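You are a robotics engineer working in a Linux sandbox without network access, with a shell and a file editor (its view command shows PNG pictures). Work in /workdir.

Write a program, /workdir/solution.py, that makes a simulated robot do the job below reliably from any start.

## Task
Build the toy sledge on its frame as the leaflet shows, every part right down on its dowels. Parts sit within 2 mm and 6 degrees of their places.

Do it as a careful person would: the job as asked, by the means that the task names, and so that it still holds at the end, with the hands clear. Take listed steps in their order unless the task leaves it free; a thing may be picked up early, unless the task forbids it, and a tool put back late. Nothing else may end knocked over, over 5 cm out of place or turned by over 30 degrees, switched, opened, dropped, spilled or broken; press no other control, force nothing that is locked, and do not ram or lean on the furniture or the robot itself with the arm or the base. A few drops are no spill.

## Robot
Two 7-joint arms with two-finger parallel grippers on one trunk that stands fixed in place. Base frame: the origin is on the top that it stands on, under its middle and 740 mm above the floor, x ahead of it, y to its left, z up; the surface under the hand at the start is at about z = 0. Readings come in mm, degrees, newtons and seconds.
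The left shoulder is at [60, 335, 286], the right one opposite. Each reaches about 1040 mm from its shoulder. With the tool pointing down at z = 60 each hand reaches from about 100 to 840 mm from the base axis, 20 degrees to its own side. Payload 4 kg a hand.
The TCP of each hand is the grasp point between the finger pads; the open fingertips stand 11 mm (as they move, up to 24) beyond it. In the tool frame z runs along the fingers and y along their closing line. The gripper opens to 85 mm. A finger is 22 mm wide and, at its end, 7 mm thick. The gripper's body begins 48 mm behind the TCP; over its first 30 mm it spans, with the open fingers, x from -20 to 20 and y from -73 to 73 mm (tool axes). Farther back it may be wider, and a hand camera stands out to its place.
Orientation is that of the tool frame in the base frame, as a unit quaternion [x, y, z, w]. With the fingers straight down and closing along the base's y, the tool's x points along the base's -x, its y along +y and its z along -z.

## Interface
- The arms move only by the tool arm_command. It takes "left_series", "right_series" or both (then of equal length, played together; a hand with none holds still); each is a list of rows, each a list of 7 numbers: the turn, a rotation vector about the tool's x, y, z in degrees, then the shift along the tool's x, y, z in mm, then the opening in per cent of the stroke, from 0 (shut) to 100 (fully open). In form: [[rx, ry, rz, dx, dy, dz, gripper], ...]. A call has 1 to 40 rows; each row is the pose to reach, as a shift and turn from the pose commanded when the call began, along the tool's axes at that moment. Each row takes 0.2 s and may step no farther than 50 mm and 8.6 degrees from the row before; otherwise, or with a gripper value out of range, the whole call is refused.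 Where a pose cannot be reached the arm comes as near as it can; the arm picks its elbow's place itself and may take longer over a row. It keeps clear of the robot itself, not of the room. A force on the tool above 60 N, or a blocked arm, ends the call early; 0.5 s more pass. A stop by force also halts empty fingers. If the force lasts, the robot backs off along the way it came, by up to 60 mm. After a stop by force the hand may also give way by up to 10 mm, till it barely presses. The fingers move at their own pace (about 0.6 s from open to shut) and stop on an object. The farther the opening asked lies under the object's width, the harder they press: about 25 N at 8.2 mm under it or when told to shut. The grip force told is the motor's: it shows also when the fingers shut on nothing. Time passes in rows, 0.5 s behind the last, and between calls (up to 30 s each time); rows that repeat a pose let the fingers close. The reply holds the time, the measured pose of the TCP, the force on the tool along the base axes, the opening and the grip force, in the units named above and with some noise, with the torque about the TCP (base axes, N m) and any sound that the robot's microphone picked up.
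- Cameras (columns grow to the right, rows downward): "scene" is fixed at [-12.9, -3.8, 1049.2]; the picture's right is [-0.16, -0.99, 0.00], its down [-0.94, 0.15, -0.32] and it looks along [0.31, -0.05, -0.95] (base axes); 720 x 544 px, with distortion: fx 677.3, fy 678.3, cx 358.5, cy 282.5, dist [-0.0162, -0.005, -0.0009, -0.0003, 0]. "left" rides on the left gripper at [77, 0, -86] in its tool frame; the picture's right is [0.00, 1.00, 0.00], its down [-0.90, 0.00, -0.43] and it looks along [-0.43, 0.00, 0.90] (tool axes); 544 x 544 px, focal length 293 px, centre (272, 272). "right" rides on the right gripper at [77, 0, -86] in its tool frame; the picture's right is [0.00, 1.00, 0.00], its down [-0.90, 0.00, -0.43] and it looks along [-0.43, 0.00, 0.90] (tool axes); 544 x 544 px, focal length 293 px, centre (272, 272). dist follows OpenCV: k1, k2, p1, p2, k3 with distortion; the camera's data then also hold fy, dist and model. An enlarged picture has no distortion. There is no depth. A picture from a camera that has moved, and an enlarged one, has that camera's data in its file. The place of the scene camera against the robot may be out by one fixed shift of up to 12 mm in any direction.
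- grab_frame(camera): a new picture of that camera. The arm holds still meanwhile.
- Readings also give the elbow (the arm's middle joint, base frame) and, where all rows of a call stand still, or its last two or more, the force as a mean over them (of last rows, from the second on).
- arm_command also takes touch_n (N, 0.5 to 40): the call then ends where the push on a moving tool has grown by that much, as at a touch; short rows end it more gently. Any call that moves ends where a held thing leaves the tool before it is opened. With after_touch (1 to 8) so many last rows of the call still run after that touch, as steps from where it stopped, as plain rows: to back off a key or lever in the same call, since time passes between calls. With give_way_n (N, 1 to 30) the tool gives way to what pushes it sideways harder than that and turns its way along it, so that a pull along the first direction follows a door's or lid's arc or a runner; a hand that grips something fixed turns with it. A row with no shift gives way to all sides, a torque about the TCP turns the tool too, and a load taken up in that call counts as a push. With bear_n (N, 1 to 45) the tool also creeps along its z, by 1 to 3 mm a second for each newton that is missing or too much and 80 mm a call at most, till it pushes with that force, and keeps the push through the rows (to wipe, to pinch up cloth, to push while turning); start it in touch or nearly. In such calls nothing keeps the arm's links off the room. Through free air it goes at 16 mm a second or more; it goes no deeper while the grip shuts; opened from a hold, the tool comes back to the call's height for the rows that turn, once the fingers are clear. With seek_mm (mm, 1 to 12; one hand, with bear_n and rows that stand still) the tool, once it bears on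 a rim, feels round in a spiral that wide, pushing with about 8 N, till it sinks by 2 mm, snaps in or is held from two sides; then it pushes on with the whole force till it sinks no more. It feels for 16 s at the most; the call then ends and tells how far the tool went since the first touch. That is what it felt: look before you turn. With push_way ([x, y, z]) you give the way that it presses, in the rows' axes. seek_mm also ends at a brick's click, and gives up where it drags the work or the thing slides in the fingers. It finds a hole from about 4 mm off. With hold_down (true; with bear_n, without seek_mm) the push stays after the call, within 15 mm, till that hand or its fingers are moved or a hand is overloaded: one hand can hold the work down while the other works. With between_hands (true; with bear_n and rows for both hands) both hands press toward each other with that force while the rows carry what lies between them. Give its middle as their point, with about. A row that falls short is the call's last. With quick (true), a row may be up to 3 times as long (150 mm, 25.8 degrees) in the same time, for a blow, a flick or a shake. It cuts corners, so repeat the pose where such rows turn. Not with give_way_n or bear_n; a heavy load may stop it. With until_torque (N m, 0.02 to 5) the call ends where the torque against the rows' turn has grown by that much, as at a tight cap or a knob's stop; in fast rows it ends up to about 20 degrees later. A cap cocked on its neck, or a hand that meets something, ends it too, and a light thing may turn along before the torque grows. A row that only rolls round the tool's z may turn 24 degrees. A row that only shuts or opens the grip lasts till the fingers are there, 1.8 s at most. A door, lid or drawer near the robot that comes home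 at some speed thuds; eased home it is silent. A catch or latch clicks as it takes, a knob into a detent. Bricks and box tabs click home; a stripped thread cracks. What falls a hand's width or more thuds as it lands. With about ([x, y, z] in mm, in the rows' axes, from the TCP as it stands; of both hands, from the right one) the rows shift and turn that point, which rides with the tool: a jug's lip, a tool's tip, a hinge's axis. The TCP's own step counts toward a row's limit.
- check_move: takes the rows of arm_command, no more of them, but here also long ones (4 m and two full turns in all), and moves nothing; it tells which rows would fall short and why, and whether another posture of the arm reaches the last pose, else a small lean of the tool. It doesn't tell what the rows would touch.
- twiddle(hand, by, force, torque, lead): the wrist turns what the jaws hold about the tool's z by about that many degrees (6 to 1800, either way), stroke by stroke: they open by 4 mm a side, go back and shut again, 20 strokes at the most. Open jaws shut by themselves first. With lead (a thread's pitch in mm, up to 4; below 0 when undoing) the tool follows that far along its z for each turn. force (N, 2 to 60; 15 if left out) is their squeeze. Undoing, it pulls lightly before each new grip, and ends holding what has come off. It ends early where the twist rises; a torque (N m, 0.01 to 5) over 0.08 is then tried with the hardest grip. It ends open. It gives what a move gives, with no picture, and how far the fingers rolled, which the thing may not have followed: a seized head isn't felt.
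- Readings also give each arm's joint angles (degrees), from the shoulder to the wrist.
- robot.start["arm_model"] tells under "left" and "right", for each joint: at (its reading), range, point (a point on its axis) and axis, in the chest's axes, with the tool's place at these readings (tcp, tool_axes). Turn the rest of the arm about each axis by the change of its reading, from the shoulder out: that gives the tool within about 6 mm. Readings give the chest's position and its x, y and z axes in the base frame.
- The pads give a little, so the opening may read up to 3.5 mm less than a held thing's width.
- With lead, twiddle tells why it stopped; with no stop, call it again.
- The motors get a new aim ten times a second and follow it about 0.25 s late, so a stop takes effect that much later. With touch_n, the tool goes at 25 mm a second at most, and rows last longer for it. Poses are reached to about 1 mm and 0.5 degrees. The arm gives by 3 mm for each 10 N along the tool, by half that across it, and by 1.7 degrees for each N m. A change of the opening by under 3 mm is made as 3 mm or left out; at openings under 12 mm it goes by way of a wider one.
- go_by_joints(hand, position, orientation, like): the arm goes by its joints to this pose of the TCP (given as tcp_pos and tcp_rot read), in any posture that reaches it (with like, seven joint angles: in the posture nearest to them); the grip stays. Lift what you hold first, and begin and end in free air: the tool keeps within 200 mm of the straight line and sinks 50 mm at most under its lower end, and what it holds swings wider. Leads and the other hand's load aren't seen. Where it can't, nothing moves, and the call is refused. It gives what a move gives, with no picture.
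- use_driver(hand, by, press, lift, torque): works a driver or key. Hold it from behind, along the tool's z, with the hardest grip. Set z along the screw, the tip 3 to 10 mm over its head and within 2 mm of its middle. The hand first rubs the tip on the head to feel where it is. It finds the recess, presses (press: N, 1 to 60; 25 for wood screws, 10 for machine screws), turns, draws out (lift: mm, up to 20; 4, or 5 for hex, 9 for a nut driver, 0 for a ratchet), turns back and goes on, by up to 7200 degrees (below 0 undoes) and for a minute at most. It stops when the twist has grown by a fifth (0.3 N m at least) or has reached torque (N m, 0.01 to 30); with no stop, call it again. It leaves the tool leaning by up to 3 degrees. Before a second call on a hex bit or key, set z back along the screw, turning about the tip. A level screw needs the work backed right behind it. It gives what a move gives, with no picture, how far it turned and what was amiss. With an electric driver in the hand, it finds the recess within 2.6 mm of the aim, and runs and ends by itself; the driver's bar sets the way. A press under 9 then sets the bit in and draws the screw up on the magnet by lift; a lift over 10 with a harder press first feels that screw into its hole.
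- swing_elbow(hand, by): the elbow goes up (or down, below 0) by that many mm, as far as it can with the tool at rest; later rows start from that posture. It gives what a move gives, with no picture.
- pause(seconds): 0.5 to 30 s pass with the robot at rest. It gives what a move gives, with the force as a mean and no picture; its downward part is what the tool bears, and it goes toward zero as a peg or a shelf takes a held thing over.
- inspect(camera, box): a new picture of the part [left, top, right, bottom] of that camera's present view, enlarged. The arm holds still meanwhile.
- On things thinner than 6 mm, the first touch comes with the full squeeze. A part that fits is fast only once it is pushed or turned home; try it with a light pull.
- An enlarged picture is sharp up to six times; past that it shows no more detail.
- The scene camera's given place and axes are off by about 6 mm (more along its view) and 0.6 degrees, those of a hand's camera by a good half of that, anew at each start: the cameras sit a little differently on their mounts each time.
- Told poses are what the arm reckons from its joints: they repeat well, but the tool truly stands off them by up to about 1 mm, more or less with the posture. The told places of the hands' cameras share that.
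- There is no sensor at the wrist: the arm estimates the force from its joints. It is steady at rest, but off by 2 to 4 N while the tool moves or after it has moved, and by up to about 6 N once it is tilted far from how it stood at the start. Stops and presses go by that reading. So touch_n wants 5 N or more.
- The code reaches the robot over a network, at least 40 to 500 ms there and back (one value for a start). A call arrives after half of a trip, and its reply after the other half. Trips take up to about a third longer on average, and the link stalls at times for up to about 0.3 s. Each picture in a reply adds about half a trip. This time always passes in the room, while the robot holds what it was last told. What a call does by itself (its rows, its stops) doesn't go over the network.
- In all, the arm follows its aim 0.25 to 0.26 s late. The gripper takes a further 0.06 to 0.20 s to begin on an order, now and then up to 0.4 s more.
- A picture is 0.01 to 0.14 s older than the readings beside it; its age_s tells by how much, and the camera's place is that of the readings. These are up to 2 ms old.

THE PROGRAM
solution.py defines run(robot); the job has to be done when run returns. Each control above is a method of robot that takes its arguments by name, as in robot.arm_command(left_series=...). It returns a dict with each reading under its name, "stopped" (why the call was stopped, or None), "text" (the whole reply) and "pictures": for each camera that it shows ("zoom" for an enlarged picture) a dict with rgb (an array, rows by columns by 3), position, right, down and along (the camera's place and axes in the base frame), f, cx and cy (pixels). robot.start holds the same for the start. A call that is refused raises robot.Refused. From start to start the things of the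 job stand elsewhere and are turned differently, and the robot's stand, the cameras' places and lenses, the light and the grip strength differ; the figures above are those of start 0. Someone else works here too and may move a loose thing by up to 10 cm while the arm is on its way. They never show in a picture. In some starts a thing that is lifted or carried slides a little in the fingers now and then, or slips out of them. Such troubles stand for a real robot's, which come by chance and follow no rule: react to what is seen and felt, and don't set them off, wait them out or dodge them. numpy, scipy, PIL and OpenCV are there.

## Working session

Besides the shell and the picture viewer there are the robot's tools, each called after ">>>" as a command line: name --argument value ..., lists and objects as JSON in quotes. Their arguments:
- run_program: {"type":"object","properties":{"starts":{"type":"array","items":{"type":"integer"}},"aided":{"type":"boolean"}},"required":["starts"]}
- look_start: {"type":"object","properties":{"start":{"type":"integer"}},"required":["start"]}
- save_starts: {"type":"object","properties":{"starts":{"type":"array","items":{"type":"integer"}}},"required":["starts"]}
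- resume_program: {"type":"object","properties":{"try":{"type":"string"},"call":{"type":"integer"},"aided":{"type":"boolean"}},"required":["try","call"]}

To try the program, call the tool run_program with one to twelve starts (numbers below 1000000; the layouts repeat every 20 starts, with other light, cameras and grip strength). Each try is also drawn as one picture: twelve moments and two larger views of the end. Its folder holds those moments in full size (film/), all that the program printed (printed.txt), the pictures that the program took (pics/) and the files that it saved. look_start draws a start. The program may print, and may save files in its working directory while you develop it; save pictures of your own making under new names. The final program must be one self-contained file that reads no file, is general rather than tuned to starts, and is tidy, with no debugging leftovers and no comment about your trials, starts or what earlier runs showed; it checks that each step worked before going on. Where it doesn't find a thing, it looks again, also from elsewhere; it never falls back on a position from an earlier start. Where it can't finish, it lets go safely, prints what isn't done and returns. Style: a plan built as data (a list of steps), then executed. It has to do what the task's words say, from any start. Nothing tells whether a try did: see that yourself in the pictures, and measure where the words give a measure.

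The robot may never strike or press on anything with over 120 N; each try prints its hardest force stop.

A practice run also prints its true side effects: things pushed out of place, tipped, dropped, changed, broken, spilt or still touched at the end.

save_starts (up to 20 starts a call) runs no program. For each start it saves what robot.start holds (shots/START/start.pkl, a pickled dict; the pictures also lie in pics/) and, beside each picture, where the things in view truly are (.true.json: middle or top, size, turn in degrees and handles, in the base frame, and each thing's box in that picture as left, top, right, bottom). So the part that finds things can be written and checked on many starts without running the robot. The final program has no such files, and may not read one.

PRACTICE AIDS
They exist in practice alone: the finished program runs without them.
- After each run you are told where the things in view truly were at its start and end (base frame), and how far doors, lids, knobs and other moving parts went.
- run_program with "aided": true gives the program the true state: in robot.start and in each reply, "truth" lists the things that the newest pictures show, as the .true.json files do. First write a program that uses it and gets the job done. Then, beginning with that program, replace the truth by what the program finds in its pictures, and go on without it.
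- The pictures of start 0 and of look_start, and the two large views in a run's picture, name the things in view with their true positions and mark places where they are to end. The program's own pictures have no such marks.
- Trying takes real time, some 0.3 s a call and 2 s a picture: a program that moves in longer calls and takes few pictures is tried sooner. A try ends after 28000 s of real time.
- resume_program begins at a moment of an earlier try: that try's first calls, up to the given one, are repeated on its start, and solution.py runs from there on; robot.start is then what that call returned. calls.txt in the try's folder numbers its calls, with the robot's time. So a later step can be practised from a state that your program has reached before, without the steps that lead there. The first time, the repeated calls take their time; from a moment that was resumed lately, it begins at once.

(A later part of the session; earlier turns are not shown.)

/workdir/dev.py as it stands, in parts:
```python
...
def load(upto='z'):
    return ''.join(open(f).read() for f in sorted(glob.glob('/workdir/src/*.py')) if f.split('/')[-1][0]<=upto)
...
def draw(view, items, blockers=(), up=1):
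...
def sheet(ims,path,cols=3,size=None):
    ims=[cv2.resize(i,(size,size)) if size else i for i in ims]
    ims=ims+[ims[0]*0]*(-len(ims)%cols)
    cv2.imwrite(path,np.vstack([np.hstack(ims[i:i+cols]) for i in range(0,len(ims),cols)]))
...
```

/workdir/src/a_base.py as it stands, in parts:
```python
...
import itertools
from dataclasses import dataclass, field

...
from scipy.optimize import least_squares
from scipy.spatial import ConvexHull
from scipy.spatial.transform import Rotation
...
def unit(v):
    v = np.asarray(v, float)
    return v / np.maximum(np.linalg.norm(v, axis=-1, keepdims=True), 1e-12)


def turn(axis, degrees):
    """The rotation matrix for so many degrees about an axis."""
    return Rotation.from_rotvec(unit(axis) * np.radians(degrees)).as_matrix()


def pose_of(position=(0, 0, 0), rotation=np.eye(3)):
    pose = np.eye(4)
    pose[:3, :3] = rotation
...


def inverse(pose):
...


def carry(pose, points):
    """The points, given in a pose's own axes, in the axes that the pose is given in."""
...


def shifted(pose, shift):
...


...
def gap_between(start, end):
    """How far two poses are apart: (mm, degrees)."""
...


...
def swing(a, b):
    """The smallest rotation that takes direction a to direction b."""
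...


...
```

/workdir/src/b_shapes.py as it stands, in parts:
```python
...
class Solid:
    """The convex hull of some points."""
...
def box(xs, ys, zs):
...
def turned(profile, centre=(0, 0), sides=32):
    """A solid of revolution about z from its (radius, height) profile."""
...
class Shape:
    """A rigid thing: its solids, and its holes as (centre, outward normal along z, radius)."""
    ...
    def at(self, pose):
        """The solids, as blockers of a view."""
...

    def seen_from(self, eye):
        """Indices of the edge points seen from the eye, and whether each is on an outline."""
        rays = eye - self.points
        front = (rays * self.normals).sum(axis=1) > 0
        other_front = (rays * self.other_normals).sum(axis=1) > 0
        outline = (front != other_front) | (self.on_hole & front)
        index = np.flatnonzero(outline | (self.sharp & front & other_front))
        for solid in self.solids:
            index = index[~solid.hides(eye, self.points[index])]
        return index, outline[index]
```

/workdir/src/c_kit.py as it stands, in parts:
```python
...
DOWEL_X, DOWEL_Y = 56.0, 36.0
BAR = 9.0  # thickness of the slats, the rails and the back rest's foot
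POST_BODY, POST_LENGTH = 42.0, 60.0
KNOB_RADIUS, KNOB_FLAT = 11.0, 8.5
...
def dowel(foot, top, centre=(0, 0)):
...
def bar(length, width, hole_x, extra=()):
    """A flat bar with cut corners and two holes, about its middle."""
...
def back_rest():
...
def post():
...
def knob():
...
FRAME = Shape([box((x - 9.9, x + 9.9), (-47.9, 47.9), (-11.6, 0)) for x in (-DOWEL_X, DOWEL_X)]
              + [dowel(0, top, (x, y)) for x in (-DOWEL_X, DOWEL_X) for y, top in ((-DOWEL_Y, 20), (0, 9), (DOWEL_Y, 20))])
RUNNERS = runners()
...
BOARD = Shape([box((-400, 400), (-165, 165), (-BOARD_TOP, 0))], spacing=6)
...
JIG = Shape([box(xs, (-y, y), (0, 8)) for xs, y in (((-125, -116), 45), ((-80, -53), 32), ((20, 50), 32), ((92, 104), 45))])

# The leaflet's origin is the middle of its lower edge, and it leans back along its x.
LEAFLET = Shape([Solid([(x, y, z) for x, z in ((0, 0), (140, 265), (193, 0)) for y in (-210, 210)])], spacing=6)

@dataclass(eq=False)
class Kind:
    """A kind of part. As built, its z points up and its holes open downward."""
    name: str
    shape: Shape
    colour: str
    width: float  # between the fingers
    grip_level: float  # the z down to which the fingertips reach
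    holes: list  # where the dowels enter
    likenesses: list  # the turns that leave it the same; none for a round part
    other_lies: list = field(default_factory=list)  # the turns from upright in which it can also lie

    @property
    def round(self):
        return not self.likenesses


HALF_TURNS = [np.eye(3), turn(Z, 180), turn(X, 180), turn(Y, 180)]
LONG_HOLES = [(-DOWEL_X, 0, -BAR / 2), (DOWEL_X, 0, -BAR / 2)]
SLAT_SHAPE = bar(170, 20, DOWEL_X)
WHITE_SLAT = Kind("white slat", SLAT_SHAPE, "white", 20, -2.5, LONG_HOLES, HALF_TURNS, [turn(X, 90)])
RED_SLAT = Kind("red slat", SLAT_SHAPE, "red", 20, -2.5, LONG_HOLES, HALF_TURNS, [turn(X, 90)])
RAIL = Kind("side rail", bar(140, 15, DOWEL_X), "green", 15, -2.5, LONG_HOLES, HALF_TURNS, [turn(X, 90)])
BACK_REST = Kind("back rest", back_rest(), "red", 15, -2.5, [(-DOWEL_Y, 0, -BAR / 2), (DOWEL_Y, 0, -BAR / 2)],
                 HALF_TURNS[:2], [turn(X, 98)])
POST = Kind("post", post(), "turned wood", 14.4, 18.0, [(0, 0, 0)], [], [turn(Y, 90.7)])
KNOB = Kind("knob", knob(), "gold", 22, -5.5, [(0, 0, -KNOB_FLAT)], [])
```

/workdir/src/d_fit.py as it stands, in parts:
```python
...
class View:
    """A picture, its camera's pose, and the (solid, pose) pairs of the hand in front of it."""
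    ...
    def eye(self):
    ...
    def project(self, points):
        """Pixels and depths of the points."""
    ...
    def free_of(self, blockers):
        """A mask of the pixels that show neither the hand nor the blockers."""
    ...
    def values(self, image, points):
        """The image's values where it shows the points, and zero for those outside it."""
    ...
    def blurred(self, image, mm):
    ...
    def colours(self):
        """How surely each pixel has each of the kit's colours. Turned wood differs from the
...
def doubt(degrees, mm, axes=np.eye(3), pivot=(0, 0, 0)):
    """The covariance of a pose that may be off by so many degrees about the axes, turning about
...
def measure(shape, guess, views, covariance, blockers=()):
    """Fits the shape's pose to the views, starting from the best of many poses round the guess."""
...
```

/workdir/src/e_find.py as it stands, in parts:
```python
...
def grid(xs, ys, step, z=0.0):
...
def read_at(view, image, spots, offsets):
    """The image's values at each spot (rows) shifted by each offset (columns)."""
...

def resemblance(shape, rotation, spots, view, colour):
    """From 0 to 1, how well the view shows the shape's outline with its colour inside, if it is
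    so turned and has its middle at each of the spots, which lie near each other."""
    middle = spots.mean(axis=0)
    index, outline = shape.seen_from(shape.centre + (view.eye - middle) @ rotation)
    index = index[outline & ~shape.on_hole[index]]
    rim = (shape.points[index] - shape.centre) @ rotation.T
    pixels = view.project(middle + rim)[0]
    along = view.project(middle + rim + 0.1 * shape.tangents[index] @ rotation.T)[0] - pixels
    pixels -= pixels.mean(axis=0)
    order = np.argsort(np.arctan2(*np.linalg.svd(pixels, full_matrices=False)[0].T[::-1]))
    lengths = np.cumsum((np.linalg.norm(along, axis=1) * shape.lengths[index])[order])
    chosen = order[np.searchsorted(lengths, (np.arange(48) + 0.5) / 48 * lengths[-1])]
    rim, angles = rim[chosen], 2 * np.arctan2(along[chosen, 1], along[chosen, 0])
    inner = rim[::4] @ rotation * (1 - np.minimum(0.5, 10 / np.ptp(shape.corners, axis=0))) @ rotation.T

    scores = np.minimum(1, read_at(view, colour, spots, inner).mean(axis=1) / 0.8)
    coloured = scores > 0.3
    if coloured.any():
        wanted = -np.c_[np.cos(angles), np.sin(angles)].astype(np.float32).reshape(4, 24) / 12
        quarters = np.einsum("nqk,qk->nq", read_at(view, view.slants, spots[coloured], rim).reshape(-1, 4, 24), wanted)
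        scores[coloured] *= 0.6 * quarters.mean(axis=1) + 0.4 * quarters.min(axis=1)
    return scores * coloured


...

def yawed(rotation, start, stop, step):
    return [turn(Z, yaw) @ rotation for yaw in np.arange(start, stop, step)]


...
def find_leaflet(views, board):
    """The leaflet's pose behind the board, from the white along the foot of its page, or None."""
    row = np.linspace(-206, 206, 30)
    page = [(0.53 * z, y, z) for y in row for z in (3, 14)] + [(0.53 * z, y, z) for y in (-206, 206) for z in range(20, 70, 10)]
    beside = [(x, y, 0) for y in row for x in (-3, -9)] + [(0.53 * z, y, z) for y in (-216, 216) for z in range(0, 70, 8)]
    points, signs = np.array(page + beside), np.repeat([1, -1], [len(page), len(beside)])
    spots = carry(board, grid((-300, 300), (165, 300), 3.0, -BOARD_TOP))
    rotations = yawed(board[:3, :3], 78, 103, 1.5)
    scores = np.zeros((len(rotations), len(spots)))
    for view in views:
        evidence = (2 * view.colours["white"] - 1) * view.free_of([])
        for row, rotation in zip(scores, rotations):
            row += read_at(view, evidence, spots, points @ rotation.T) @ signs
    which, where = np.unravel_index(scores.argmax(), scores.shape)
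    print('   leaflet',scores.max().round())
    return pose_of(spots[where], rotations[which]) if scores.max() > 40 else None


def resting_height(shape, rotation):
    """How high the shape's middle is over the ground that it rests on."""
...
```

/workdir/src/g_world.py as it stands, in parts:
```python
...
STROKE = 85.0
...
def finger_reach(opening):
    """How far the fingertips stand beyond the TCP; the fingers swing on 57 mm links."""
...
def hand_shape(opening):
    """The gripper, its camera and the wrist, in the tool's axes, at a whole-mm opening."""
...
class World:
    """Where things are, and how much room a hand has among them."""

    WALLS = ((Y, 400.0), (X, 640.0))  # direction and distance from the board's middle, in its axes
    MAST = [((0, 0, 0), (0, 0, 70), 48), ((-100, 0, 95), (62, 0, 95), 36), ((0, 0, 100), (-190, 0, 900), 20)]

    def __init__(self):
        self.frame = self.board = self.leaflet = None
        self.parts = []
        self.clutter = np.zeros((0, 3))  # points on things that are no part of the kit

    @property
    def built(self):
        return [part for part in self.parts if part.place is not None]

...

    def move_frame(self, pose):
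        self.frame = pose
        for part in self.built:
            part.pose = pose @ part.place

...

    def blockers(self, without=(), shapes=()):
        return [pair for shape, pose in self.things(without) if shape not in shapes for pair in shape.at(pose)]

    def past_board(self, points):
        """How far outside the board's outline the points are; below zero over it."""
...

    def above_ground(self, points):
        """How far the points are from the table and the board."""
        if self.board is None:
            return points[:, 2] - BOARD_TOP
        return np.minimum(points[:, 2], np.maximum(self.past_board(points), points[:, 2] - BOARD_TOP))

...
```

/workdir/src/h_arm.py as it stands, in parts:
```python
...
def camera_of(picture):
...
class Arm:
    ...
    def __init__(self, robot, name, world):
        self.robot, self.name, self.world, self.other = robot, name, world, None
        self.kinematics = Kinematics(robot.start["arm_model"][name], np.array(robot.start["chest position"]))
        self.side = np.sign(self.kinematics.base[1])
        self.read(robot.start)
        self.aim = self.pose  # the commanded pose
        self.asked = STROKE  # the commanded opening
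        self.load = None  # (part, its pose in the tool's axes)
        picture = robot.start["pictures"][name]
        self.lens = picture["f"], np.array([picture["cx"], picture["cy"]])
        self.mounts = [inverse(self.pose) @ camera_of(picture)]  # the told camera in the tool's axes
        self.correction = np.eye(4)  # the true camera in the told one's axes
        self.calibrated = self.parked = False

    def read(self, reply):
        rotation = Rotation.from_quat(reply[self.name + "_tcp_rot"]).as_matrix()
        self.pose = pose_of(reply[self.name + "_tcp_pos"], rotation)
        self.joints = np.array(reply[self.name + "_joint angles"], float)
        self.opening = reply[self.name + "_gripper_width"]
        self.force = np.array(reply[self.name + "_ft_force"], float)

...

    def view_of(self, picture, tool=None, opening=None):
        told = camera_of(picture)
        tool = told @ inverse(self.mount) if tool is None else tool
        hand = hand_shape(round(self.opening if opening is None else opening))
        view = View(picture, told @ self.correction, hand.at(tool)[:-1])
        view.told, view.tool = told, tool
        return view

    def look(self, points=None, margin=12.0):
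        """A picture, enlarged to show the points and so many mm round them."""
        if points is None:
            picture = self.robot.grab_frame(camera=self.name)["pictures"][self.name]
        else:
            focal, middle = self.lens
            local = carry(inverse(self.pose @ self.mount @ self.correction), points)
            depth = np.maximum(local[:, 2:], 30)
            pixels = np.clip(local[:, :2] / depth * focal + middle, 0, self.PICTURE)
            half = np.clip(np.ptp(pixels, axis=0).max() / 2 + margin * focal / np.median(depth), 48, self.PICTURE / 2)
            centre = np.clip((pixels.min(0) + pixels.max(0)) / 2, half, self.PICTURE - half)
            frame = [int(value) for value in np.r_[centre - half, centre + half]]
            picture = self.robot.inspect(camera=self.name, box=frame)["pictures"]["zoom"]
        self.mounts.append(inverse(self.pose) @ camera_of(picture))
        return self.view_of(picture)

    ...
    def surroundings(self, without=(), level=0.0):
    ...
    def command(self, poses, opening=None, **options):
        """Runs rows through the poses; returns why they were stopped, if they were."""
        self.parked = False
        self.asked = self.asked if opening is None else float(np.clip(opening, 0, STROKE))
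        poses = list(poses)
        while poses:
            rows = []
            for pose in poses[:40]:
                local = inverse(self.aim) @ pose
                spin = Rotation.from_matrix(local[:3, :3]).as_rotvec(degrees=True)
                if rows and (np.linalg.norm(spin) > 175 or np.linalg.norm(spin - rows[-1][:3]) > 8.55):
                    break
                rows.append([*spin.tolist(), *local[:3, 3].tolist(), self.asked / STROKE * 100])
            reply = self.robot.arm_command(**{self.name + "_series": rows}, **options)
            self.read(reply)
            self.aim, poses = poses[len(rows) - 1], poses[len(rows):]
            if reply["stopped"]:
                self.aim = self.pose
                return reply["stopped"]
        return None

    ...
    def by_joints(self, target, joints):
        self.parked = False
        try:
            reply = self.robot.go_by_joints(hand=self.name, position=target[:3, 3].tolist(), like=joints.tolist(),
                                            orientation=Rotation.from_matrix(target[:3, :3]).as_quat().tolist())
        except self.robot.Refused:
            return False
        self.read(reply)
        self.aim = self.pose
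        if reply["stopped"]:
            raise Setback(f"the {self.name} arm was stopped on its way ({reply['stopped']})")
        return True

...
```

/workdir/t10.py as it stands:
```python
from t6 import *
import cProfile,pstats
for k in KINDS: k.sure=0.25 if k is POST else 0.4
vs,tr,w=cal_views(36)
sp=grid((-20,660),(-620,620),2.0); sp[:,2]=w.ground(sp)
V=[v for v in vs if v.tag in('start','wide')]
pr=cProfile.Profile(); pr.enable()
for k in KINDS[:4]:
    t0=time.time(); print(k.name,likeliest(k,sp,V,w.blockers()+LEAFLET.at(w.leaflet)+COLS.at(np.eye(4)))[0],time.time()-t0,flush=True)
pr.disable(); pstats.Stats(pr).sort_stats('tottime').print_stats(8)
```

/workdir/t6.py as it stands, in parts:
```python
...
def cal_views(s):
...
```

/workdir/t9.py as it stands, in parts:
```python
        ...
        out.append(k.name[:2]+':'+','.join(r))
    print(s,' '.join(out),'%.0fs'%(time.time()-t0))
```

```bash
cd /workdir && python - <<'EOF'
s=open('src/e_find.py').read()
a=s.index('def resemblance('); b=s.index('def yawed(')
s=s[:a]+'''def outline_match(shape, rotation, spots, view):
    """Up to 1, how well the view's edges run along the shape's outline, on all its sides, if it is
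    so turned and has its middle at each of the spots, which lie near each other."""
    middle = spots.mean(axis=0)
    index, outline = shape.seen_from(shape.centre + (view.eye - middle) @ rotation)
    index = index[outline & ~shape.on_hole[index]]
    rim = (shape.points[index] - shape.centre) @ rotation.T
    pixels = view.project(middle + rim)[0]
    along = view.project(middle + rim + 0.1 * shape.tangents[index] @ rotation.T)[0] - pixels
    order = np.argsort(np.arctan2(*np.linalg.svd(pixels - pixels.mean(axis=0), full_matrices=False)[0].T[::-1]))
    lengths = np.cumsum((np.linalg.norm(along, axis=1) * shape.lengths[index])[order])
    chosen = order[np.searchsorted(lengths, (np.arange(48) + 0.5) / 48 * lengths[-1])]
    angles = 2 * np.arctan2(along[chosen, 1], along[chosen, 0])
    wanted = -np.c_[np.cos(angles), np.sin(angles)].reshape(4, 24) / 12
    quarters = np.einsum("nqk,qk->nq", read_at(view, view.slants, spots, rim[chosen]).reshape(-1, 4, 24), wanted)
    return 0.6 * quarters.mean(axis=1) + 0.4 * quarters.min(axis=1)


def search(shape, colour, rotations, spots, views, blockers=()):
    """The score and the pose of the likeliest place for the shape's middle among the spots.
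    The colour picks out a few places, and the outline decides among them."""
    shown, promise, images = [], 0.0, []
    for view in views:
        mask = view.free_of(blockers)
        images.append(view.colours[colour] * mask)
        shown.append(view.values(mask, spots) > 0)
        promise += view.values(view.blurred(images[-1], 2) - view.blurred(images[-1], 14), spots) * shown[-1]
    shown = np.array(shown)
    counts = shown.sum(axis=0) + 0.3
    keep = np.argsort(-promise / counts)[:min(12000, np.count_nonzero(promise / counts > 0.08))]
    spots, shown, counts = spots[keep], shown[:, keep], counts[keep]
    pairs = [(view, image, visible) for view, image, visible in zip(views, images, shown) if visible.any()]
    if not pairs:
        return 0.0, None

    rim = shape.cloud[np.linspace(0, len(shape.cloud) - 1, 14).astype(int)] - shape.centre
    inner = rim * (1 - np.minimum(0.5, 10 / np.ptp(shape.corners, axis=0)))
    filled = np.zeros((len(rotations), len(spots)))
    for (view, image, visible), (row, rotation) in itertools.product(pairs, zip(filled, rotations)):
        row[visible] += read_at(view, image, spots[visible], inner @ rotation.T).mean(axis=1)
    filled /= counts
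    tiles = np.floor(spots[:, :2] / (40 if len(rotations) == 1 else 100)) @ (1, 1000)
    groups = [(row[tiles == tile].max(), k, tile) for tile in np.unique(tiles) for k, row in enumerate(filled)]

    best = 0.0, None
    for most, k, tile in sorted(groups, reverse=True)[:120]:
        if most < 1.2 * best[0]:
            break
        within = np.flatnonzero((tiles == tile) & (filled[k] > 0.5 * most))
        scores = np.zeros(len(within))
        for view, _, visible in pairs:
            if visible[within].any():
                scores += outline_match(shape, rotations[k], spots[within], view) * visible[within]
        scores *= np.minimum(1, filled[k, within] / 0.65) / counts[within]
        if len(scores) and scores.max() > best[0]:
            best = scores.max(), pose_of(spots[within[scores.argmax()]] - rotations[k] @ shape.centre, rotations[k])
    return best


'''+s[b:]
s=s.replace("    print('   leaflet',scores.max().round())\n","")
open('src/e_find.py','w').write(s)
EOF
timeout 300 python t10.py | cut -c1-150; sed -i "s/'%.0fs'%(time.time()-t0))/'%.0fs'%(time.time()-t0),flush=True)/" t9.py; (timeout 280 python t9.py wide,near,outer & timeout 280 python t9.py wide,nearz,outerz p > tmp/o.txt; wait; cat tmp/o.txt)
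```

```text
white slat 0.5928397838296294 1.7003536224365234
red slat 0.5413329514799586 1.2396776676177979
side rail 0.49329288500532187 1.4084231853485107
back rest 0.5190974248804633 1.435950517654419
         204967 function calls (204955 primitive calls) in 5.785 seconds

   Ordered by: internal time
   List reduced from 187 to 8 due to restriction <8>

   ncalls  tottime  percall  cumtime  percall filename:lineno(function)
     1770    1.072    0.001    1.075    0.001 src:310(project)
    13954    0.836    0.000    0.836    0.000 {method 'reduce' of 'numpy.ufunc' objects}
     1271    0.478    0.000    0.478    0.000 {remap}
        4    0.446    0.112    5.740    1.435 src:589(search)
     5084    0.351    0.000    0.351    0.000 src:566(<genexpr>)
     1271    0.229    0.000    1.109    0.001 src:563(read_at)
       48    0.227    0.005    0.227    0.005 {GaussianBlur}
       32    0.204    0.006    0.495    0.015 src:316(inside)


22 wh:64(2),8Lx re:62(9),55(0),30x si:46(2),44(3),27x ba:51(2),27x kn:71(1),68(2),0x po:34(2),33(2),23(2),11L(8),9Lx 27s
26 wh:62(0),7x re:59(3),58(1),29x si:58(2),37(2),22Lx ba:53(1),30x kn:69(0),65(1),- po:43(2),40(1),37(2),13Lx,12Lx 23s
27 wh:63(2),14Lx re:63(11),58(1),29x si:49(0),41(1),21x ba:50(2),29x kn:66(1),59(1),0x po:34(0),31(1),28(1),18L(1),15Lx 24s
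29 wh:63(2),10Lx re:66(0),58(2),29x si:51(1),45(2),29x ba:43(5),30x kn:69(1),65(1),- po:45(1),45(1),29(1),20(1),14x 25s
30 wh:58(1),7x re:64(2),57(1),21x si:41(1),39(0),24Lx ba:37(8),23x kn:66(0),57(1),- po:35(0),34(0),33(1),16L(4),10Lx 29s
34 wh:63(3),19Lx re:69(3),58(2),32x si:44(1),43(2),29x ba:41(4),30x kn:71(1),64(2),0x po:40(2),35(2),30(1),29(1),9Lx 22s
36 wh:59(1),6Lx re:54(9),49(1),32x si:49(2),46(2),28x ba:51(2),30x kn:70(1),66(2),3x po:26(1),20(0),19(1),14(1),13Lx 34s
37 wh:50(1),18x re:73(0),68(1),23x si:40(0),37(1),21Lx ba:50(2),26x kn:70(1),58(1),0x po:34(1),34(2),28(2),15(0),8x 28s
22 po:35(2),32(2),26(2),18L(1),7Lx 7s
26 po:42(1),42(1),40(1),15L(4),11Lx 6s
27 po:31(0),26(1),25(1),20L(1),15Lx 6s
29 po:39(1),34(1),26(1),22(1),14x 6s
30 po:35(0),33(0),22(1),14L(4),9Lx 9s
34 po:34(2),32(2),32(1),27(1),11Lx 5s
36 po:21(1),20(0),19(2),17(1),12Lx 14s
37 po:38(2),31(1),18(2),17(0),10Lx 9s
```

```bash
cd /workdir && cat > t7.py <<'EOF'
from t6 import *
PEG=Shape([dowel(0,8)])
for s in (29,30):
    vs,tr,w=cal_views(s); V=[v for v in vs if v.arm=='right' and v.tag in('nearz','outerz','near','outer')]; bl=[]
    for i in range(4):
        sp=carry(w.board,grid((150,400),(-110,-50),1.0,4))
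        sc,p=search(PEG,'turned wood',[np.eye(3)],sp,V,bl+[q for t in tr if t['name']=='turned post' for q in POST.shape.at(pose_of(np.array(t['centre'])-[0,0,30]))]); f=measure(PEG,p,V,doubt(0.1,(1,1,2))); bl+=PEG.at(p)
        print(round(sc,2),round(f.quality,2),carry(inverse(w.board),f.pose[:3,3]))
ims=[]
for v in [v for v in vs if v.tag=='cal'][:4]+[v for v in vs if v.tag=='wide']: ims.append(draw(v,[(JIG,w.board),(RUNNERS,w.frame),(BOARD,w.board)],FRAME.at(w.frame)))
sheet(ims,'tmp/a.png',3)
EOF
python t7.py
```

```text
0.53 0.61 [239.55 -89.06  -1.14]
0.51 0.53 [189.7  -89.21  -0.86]
0.48 0.63 [289.93 -88.97  -0.83]
0.42 0.45 [340.05 -88.92  -0.75]
0.54 0.47 [289.52 -90.04   0.37]
0.51 0.44 [339.14 -90.02  -0.09]
0.47 0.39 [239.44 -90.5   -1.1 ]
0.44 0.3 [189.15 -90.27  -0.99]
```

View /workdir/tmp/a.png

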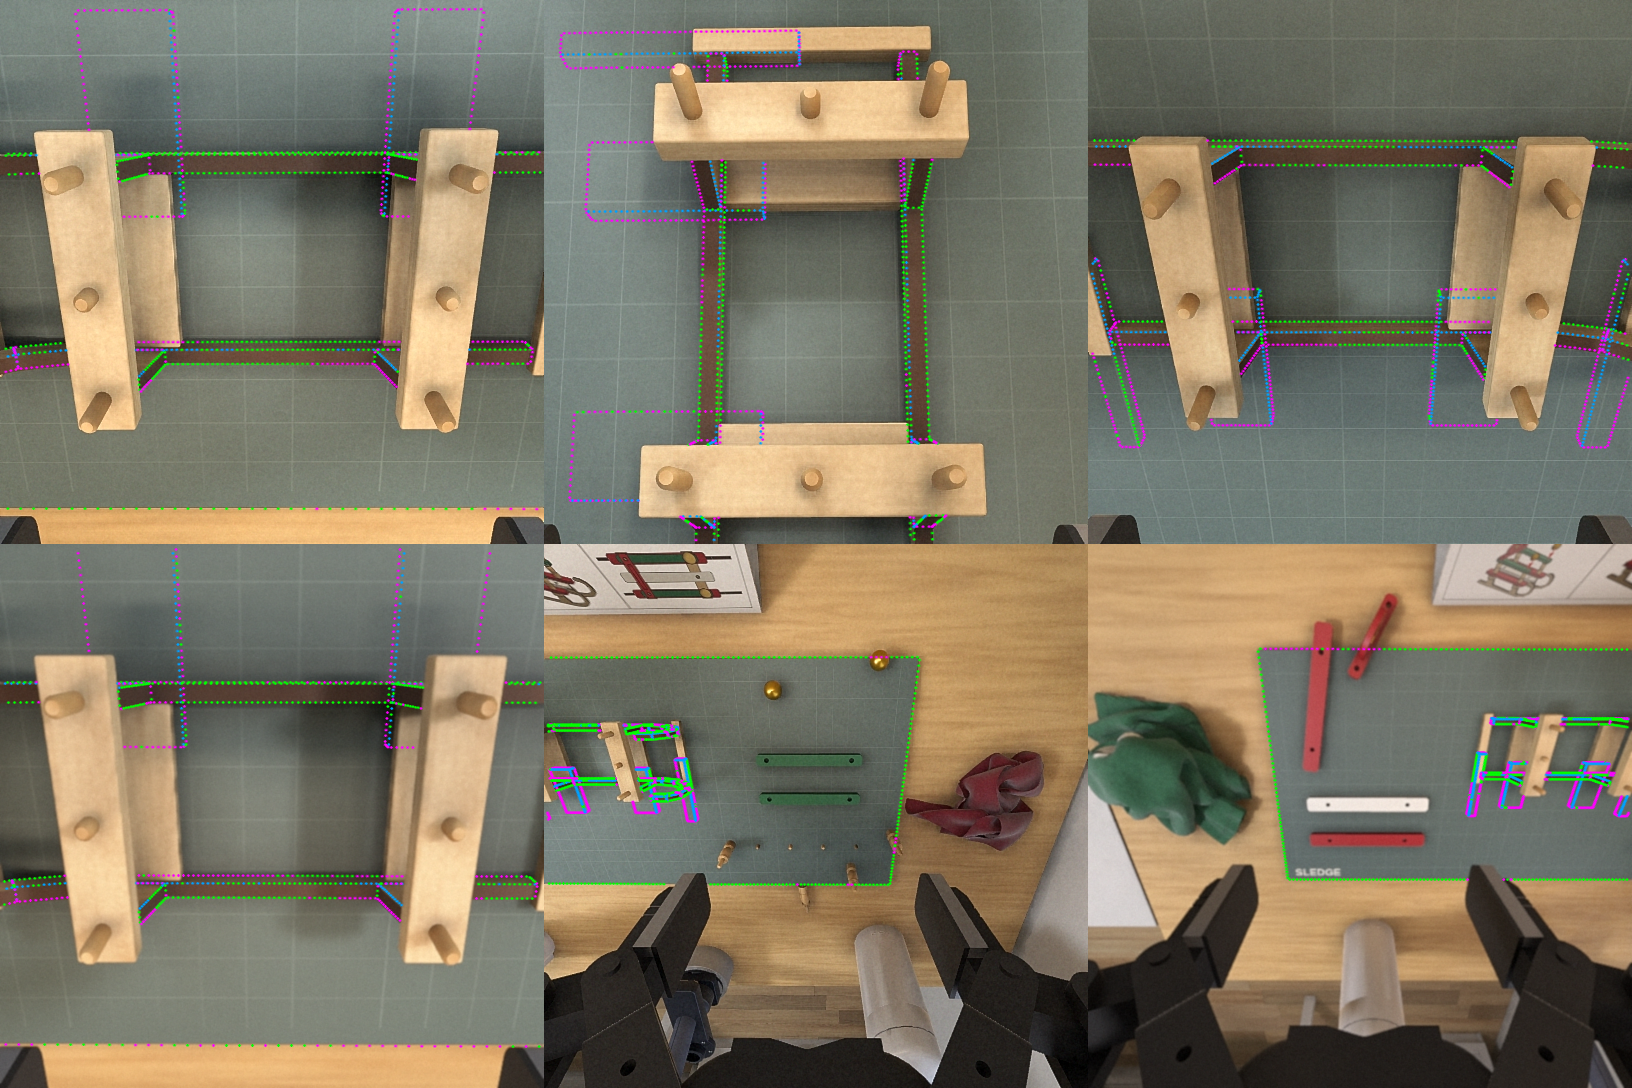

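```bash
cd /workdir && python - <<'EOF'
s=open('src/c_kit.py').read()
a=s.index('PEGS = '); b=s.index('# The leaflet')
s=s[:a]+'''JIG = Shape([box(xs, (50 - y, 50 + y), (0, 13)) for xs, y in (((-126, -116), 46), ((-82, -52), 33), ((20, 50), 33), ((92, 106), 46))]
            + [dowel(0, 8, (x, -90)) for x in (190, 240, 290, 340)])

'''+s[b:]
a=s.index('@dataclass(eq=False)\nclass Kind')
s=s[:a]+'''@dataclass(eq=False)
class Hold:
    """A way for the fingers to hold a part, in the part's axes."""
    width: float
    depths: tuple  # how far the fingertips may reach past the point held, the best first
    axis: np.ndarray = None  # the closing line; if None, any line square to the part's z
    points: tuple = ((0, 0, 0),)
    pitch: float = 0.0  # of the hand, at best


@dataclass(eq=False)
class Kind:
    """A kind of part. As built, its z points up and its holes open downward."""
    name: str
    shape: Shape
    colour: str
    holds: list  # it is built in by the first; by the others it can only be turned and set down
    likenesses: list  # the turns that leave it the same; none for a round part
    other_lies: list = field(default_factory=list)  # the turns from upright in which it can also lie
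    least: float = 0.22  # the score from which a find is worth a closer look
    sure: float = 0.38  # the score from which it needs none

    @property
    def round(self):
        return not self.likenesses

    def nearest_likeness(self, pose, other):
        """The pose that leaves the part looking the same and is turned most like the other."""
        if self.round:
            return pose_of(pose[:3, 3], swing(other[:3, 2], pose[:3, 2]) @ other[:3, :3])
        return min((pose @ pose_of(rotation=likeness) for likeness in self.likenesses), key=lambda same: gap_between(same, other)[1])


def bar_holds(width):
    along = [(x, 0, 0) for x in (0, 14, -14, 28, -28)]
    return [Hold(width, (2.5, 1.2, 0, -1.2), Y, along), Hold(BAR, (-3,), Z, along)]


HALF_TURNS = [np.eye(3), turn(Z, 180), turn(X, 180), turn(Y, 180)]
SLAT_SHAPE = bar(170, 20, DOWEL_X)
WHITE_SLAT = Kind("white slat", SLAT_SHAPE, "white", bar_holds(20), HALF_TURNS, [turn(X, 90)])
RED_SLAT = Kind("red slat", SLAT_SHAPE, "red", bar_holds(20), HALF_TURNS, [turn(X, 90)])
RAIL = Kind("side rail", bar(140, 15, DOWEL_X), "green", bar_holds(15), HALF_TURNS, [turn(X, 90)], 0.2, 0.35)
BACK_REST = Kind("back rest", back_rest(), "red", [Hold(15, (2.5, 1.2, 0, -1.2), Y, ((0, 0, 0), (12, 0, 0), (-12, 0, 0))),
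                                                   Hold(52, (5, 3.5), X, ((0, 0, 13),))], HALF_TURNS[:2], [turn(X, 98)])
POST = Kind("post", post(), "turned wood", [Hold(14.4, (9, 7, 5.5, 4.5, 3.5), None, ((0, 0, 27),), 15),
                                            Hold(POST_LENGTH, (5.5, 4.5, 3.5), Z, ((0, 0, 30),))], [], [turn(Y, 90.7)], 0.1, 0.24)
KNOB = Kind("knob", knob(), "gold", [Hold(2 * KNOB_RADIUS, (5.5, 4.5, 3.5), pitch=15)], [])
'''
open('src/c_kit.py','w').write(s)

s=open('src/b_shapes.py').read()
s=s.replace('''    def seen_from(self, eye):''','''    def seen_from(self, eye):''')
s+='''

def joined(pairs):
    """One shape out of (shape, pose) pairs."""
    return Shape([Solid(carry(pose, solid.points)) for shape, pose in pairs for solid in shape.solids])
'''
open('src/b_shapes.py','w').write(s)

s=open('src/g_world.py').read()
s=s.replace('''    def move_frame(self, pose):''','''    def sledge(self, without=()):
        """The frame with what is built on it, as one shape."""
        return joined([(FRAME, np.eye(4))] + [(part.kind.shape, part.place) for part in self.built if part not in without])

    def move_frame(self, pose):''')
s=s.replace('''    def blockers(self, without=(), shapes=()):
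        return [pair for shape, pose in self.things(without) if shape not in shapes for pair in shape.at(pose)]
''','''    def blockers(self, without=()):
        """(solid, pose) of all that may hide a part from a camera."""
        fixtures = [(self.COLUMNS, np.eye(4))] + [(LEAFLET, self.leaflet)] * (self.leaflet is not None)
        return [pair for shape, pose in self.things(without) + fixtures for pair in shape.at(pose)]
''')
s=s.replace('''((0, 0, 100), (-190, 0, 900), 20)]
''','''((0, 0, 100), (-190, 0, 900), 20)]
    COLUMNS = Shape([turned([(47, 0), (47, top)], (x, y), 12) for x, y, top in ((60, 330, 290), (60, -330, 290), (0, 0, 90))], spacing=50)
''')
s=s.replace('''    def above_ground(self, points):''','''    def spots(self, centre, reach, step):
        """A grid on the table and the board round a point."""
        points = grid(*np.add.outer(centre[:2], (-1, 1)) + np.multiply.outer(np.ones(2) * reach, (-1, 1)), step)
        return points + np.outer(self.ground(points), Z)

    def above_ground(self, points):''')
open('src/g_world.py','w').write(s)

s=open('src/h_arm.py').read()
s=s.replace('''        self.read(robot.start)
''','''        self.offset = np.zeros(3)  # from the told places to the true ones
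        self.read(robot.start)
''')
s=s.replace('pose_of(reply[self.name + "_tcp_pos"], rotation)','pose_of(reply[self.name + "_tcp_pos"] + self.offset, rotation)')
s=s.replace("self.calibrated = self.parked = False","self.parked = False")
s=s.replace('''    def view_of(self, picture, tool=None, opening=None):
        told = camera_of(picture)
        tool = told @ inverse(self.mount) if tool is None else tool
        hand = hand_shape(round(self.opening if opening is None else opening))
        view = View(picture, told @ self.correction, hand.at(tool)[:-1])
        view.told, view.tool = told, tool
        return view
''','''    def calibrate(self, correction, offset):
        self.correction, self.offset = correction, offset
        self.pose, self.aim = shifted(self.pose, offset), shifted(self.aim, offset)

    def view_of(self, picture, opening=None):
        told = shifted(camera_of(picture), self.offset)
        hand = hand_shape(round(self.opening if opening is None else opening))
        return View(picture, told @ self.correction, hand.at(told @ inverse(self.mount))[:-1])
''')
s=s.replace("self.mounts.append(inverse(self.pose) @ camera_of(picture))","self.mounts.append(inverse(self.pose) @ shifted(camera_of(picture), self.offset))")
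s=s.replace("position=target[:3, 3].tolist(), like","position=(target[:3, 3] - self.offset).tolist(), like")
s=s.replace('''            if reply["stopped"]:
                self.aim = self.pose
''','''            if reply["stopped"]:
                self.aim = self.pose
''')
open('src/h_arm.py','w').write(s)
EOF
cat > src/i_grasp.py <<'EOF'


# ----------------------------------------------------------------------------------------------
# Choosing how to take a part and where to bring it
# ----------------------------------------------------------------------------------------------

PITCHES = (0, 15, 30, 40, 50, -15, -30, -40)
APPROACH = 35.0  # the hand waits so far back from a part before it takes it
HOVER = 6.0  # a part waits so far above the tips of its dowels
LEAST_ROOM = 1.2


@dataclass(eq=False)
class Way:
    """How an arm takes a part and where it lets go of it."""
    arm: Arm
    hold: Hold
    grip: np.ndarray  # the part in the tool's axes
    grasp: np.ndarray  # the tool as it takes the part
    cost: float
    opening: float = STROKE  # as it comes
    goal: np.ndarray = None  # the part as it is let go
    release: float = STROKE  # the opening then
    final: bool = True  # whether the goal is its place on the sledge

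    @property
    def ready(self):
        return self.grasp @ pose_of((0, 0, -APPROACH))


def closing_lines(part, hold):
    """(direction, cost) of the lines along which the fingers could close on the part as it lies."""
    if hold.axis is None and part.pose[2, 2] > 0.98:
        return [(turn(Z, yaw) @ X, 0.0) for yaw in range(0, 360, 15)]
    line = unit(np.cross(part.pose[:3, 2] + 1e-6 * X, Z)) if hold.axis is None else part.pose[:3, :3] @ hold.axis
    lines = [(line, 0.0)] if abs(line[2]) < 0.6 else []
    if lines and abs(line[2]) > 0.08:
        lines += [(unit(line * (1, 1, share)), cost) for share, cost in ((0.5, 3.0), (0, 5.0))]
    return [(sign * line, cost) for line, cost in lines for sign in (1, -1)]


def grasps(arm, part, hold):
    """The ways to hold the part that keep the fingertips off the ground, nothing else checked."""
    tip = finger_reach(hold.width)
    fingers = hand_shape(round(hold.width + 7)).solids
    tips = np.vstack([solid.points for solid in fingers[0:2] + fingers[3:5]])
    for (line, extra), pitch, point in itertools.product(closing_lines(part, hold), PITCHES, hold.points):
        down = unit(line[2] * line - Z)
        axes = np.c_[np.cross(line, down), line, down] @ turn(Y, pitch)
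        for depth, aside in itertools.product(hold.depths, (0, 2.5, 4.5)):
            tool = pose_of(carry(part.pose, point) - axes @ (-aside * np.sign(pitch), 0, tip - depth), axes)
            if arm.world.above_ground(carry(tool, tips)).min() > 1.7:
                cost = extra + abs(pitch - hold.pitch) / 15 + abs(point[0]) / 6 + (hold.depths[0] - depth) / 2 + aside / 9
                yield Way(arm, hold, inverse(tool) @ part.pose, tool, cost)
                break


def opening_for(around, poses, width, margins):
    """The widest opening that has room at the poses, and what its tightness costs; else None."""
    for margin in margins:
        things, ground = np.min([around.room(pose, [hand_shape(round(width + margin))]) for pose in poses], axis=0)
        if things > (3.0 if margin > margins[-1] else LEAST_ROOM) and ground > 0.8:
            return width + margin, (margins[0] - margin) / 6 + max(0, 7 - things) / 3
    return None


def effort(arm, start, ends):
    """The cost of going from one posture to each of some others, and of working in these."""
    kinematics = arm.kinematics
    spare = np.minimum(ends - kinematics.low, kinematics.high - ends) - kinematics.MARGINS
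    return np.abs(ends - start).max(axis=1) / 120 + np.clip(1 - spare / 15, 0, 1).sum(axis=1) + np.abs(ends[:, 2]) / 30


def takings(arm, part, holds):
    """The ways in which the arm can take the part, with their postures, the cheapest first."""
    ways = [way for hold in holds for way in grasps(arm, part, hold)]
    if not ways:
        return
    postures = arm.postures([way.grasp for way in ways])
    costs = np.array([way.cost for way in ways]) + effort(arm, arm.joints, postures)
    around = arm.surroundings()
    for k in np.argsort(costs)[:np.isfinite(costs).sum()]:
        way = ways[k]
        poses = [way.grasp, way.grasp @ pose_of((0, 0, -APPROACH / 2)), way.ready]
        room = opening_for(around, poses, way.hold.width, (18, 12, 7))
        if room and np.isfinite(arm.postures([way.ready, shifted(way.grasp, 40 * Z)])).all():
            way.opening, way.cost = room[0], costs[k] + room[1]
            yield way, postures[k]


def deliver(way, part, posture, goals, rise, final):
    """The way completed with the best of the (pose, cost) goals that the arm can serve, or None."""
    arm = way.arm
    tools = np.array([goal for goal, _ in goals]) @ inverse(way.grip)
    leans = np.degrees(np.arccos(np.clip(-tools[:, 2, 2], -1, 1)))
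    postures = np.full((len(tools), 7), np.nan)
    postures[leans < 105] = arm.postures(tools[leans < 105])
    camera_below = np.maximum(0, -tools[:, 2, 0])
    costs = np.array([cost for _, cost in goals]) + effort(arm, posture, postures) + np.maximum(0, leans - 30) / 15 + 4 * camera_below
    around, best = arm.surroundings([part]), None
    for k in np.argsort(costs)[:np.isfinite(costs).sum()]:
        if best and way.cost + costs[k] > best.cost:
            break
        above = shifted(tools[k], rise * Z)
        room = opening_for(around, [tools[k], above], way.hold.width, (12, 7))
        if room and np.isfinite(arm.postures([above])).all() and (not best or way.cost + costs[k] + room[1] < best.cost):
            best = replace(way, cost=way.cost + costs[k] + room[1], goal=goals[k][0], release=room[0], final=final)
    return best


def best_way(arm, part, holds, goals, rise, final):
    best, served = None, 0
    for way, posture in itertools.islice(takings(arm, part, holds), 40):
        if served == 5 or best and way.cost > best.cost:
            break
        way = deliver(way, part, posture, goals, rise, final)
        served += way is not None
        if way and (not best or way.cost < best.cost):
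            best = way
    return best


def sledge_goals(world, kind, place):
    """The poses in which a part of the kind fills the place."""
    turns = kind.likenesses or yawed(np.eye(3), 0, 360, 15)
    return [(world.frame @ place @ pose_of(rotation=rotation), 0.0) for rotation in turns]


def staging_goals(arm, part):
    """Poses on free spots of the board in which the part would be easier to take than it is now."""
    world, kind = arm.world, part.kind
    spots = carry(world.board, grid((-380, 381), (-140, 141), 20))
    others = np.vstack([carry(pose, shape.cloud) for shape, pose in world.things([part])])
    free = cKDTree(others[:, :2]).query(spots[:, :2])[0] - kind.shape.radius
    costs = np.maximum(0, 60 - free) / 15 + np.linalg.norm(spots[:, :2] - (380, 200 * arm.side), axis=1) / 80
    costs[(free < 12) | (world.past_board(spots) > -kind.shape.radius - 5)] = np.inf
    now = part.pose[:3, :3]
    upright = max((now @ likeness for likeness in kind.likenesses or [np.eye(3)]), key=lambda rotation: rotation[2, 2])
    righting = Rotation.from_matrix(swing(upright[:, 2], Z)).as_rotvec()
    goals = []
    for _ in range(3):
        k = costs.argmin()
        for share in kind.rightings * int(np.isfinite(costs[k])):
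            for rotation in yawed(Rotation.from_rotvec(share * righting).as_matrix() @ now, 0, 360, 30):
                middle = spots[k] + Z * resting_height(kind.shape, rotation)
                # A part that stays lying is best taken next with its top toward the arm's far side.
                awkward = 0.0 if share else 2 - 2 * rotation[:, 2] @ unit((middle - arm.kinematics.base) * (1, 1, 0))
                goals.append((pose_of(middle - rotation @ kind.shape.centre, rotation), costs[k] + 14 * (1 - share) + awkward))
        costs[np.linalg.norm(spots - spots[k], axis=1) < 70] = np.inf
    return goals
EOF
python - <<'EOF'
s=open('/workdir/src/a_base.py').read()
s=s.replace("dataclass, field","dataclass, field, replace").replace("import ConvexHull","import ConvexHull, cKDTree")
open('/workdir/src/a_base.py','w').write(s)
s=open('/workdir/src/c_kit.py').read()
s=s.replace('''    least: float = 0.22''','''    rightings: tuple = (1, 0.45)  # the shares of the way to upright at which it may be set down
    least: float = 0.22''')
s=s.replace("HALF_TURNS, [turn(X, 90)], 0.2, 0.35)","HALF_TURNS, [turn(X, 90)], least=0.2, sure=0.35)")
s=s.replace("HALF_TURNS[:2], [turn(X, 98)])","HALF_TURNS[:2], [turn(X, 98)], (1, 0))")
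s=s.replace("[turn(Y, 90.7)], 0.1, 0.24)","[turn(Y, 90.7)], (1, 0), 0.1, 0.24)")
s=s.replace("pitch=15)], [])","pitch=15)], [], [], (1, 0.85, 0.7, 0.55, 0.4))")
open('/workdir/src/c_kit.py','w').write(s)
EOF
python - <<'EOF'
import json
for s in range(20):
    tr={}
    for c in('left','right','scene'):
        for t in json.load(open(f'/workdir/shots/{s}/pics/000_{c}.true.json'))['things']: tr[t['name'],tuple(t.get('centre',()))]=t
    for t in tr.values():
        if t.get('tilt',0)>1: print(s,{k:v for k,v in t.items() if k!='box'})
EOF
```

```text
1 {'name': 'side rail', 'centre': [539.0, -304.0, 12.0], 'size': [140.0, 15.0, 9.0], 'yaw': 3.0, 'tilt': 6, 'foot_top_z': [0.0, 25.0]}
2 {'name': 'deck slat', 'centre': [181.0, 219.0, 11.0], 'size': [170.0, 20.0, 9.0], 'yaw': -57.0, 'tilt': 7, 'foot_top_z': [0.0, 23.0]}
2 {'name': 'turned post', 'centre': [162.0, -333.0, 7.0], 'size': [15.0, 15.0, 60.0], 'yaw': 96.0, 'tilt': 91, 'foot_top_z': [-2.0, 16.0]}
6 {'name': 'turned post', 'centre': [144.0, -414.0, 7.0], 'size': [15.0, 15.0, 60.0], 'yaw': -19.0, 'tilt': 91, 'foot_top_z': [-2.0, 16.0]}
7 {'name': 'deck slat', 'centre': [196.0, 265.0, 13.0], 'size': [170.0, 20.0, 9.0], 'yaw': 126.0, 'tilt': 9, 'foot_top_z': [0.0, 27.0]}
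7 {'name': 'turned post', 'centre': [168.0, -199.0, 7.0], 'size': [15.0, 15.0, 60.0], 'yaw': -92.0, 'tilt': 91, 'foot_top_z': [-2.0, 16.0]}
8 {'name': 'deck slat', 'centre': [188.0, 169.0, 12.0], 'size': [170.0, 20.0, 9.0], 'yaw': 152.0, 'tilt': 6, 'foot_top_z': [0.0, 25.0]}
9 {'name': 'glitter knob', 'centre': [567.0, -407.0, 10.0], 'size': [22.0, 22.0, 19.0], 'yaw': -41.0, 'tilt': 147, 'foot_top_z': [-6.0, 25.0]}
10 {'name': 'turned post', 'centre': [168.0, -194.0, 7.0], 'size': [15.0, 15.0, 60.0], 'yaw': 98.0, 'tilt': 91, 'foot_top_z': [-4.0, 18.0]}
10 {'name': 'back rest', 'centre': [542.0, 333.0, 28.0], 'size': [92.0, 15.0, 41.0], 'yaw': -29.0, 'tilt': 10, 'foot_top_z': [0.0, 55.0]}
16 {'name': 'deck slat', 'centre': [145.0, 214.0, 12.0], 'size': [170.0, 20.0, 9.0], 'yaw': -83.0, 'tilt': 22, 'foot_top_z': [0.0, 25.0]}
```

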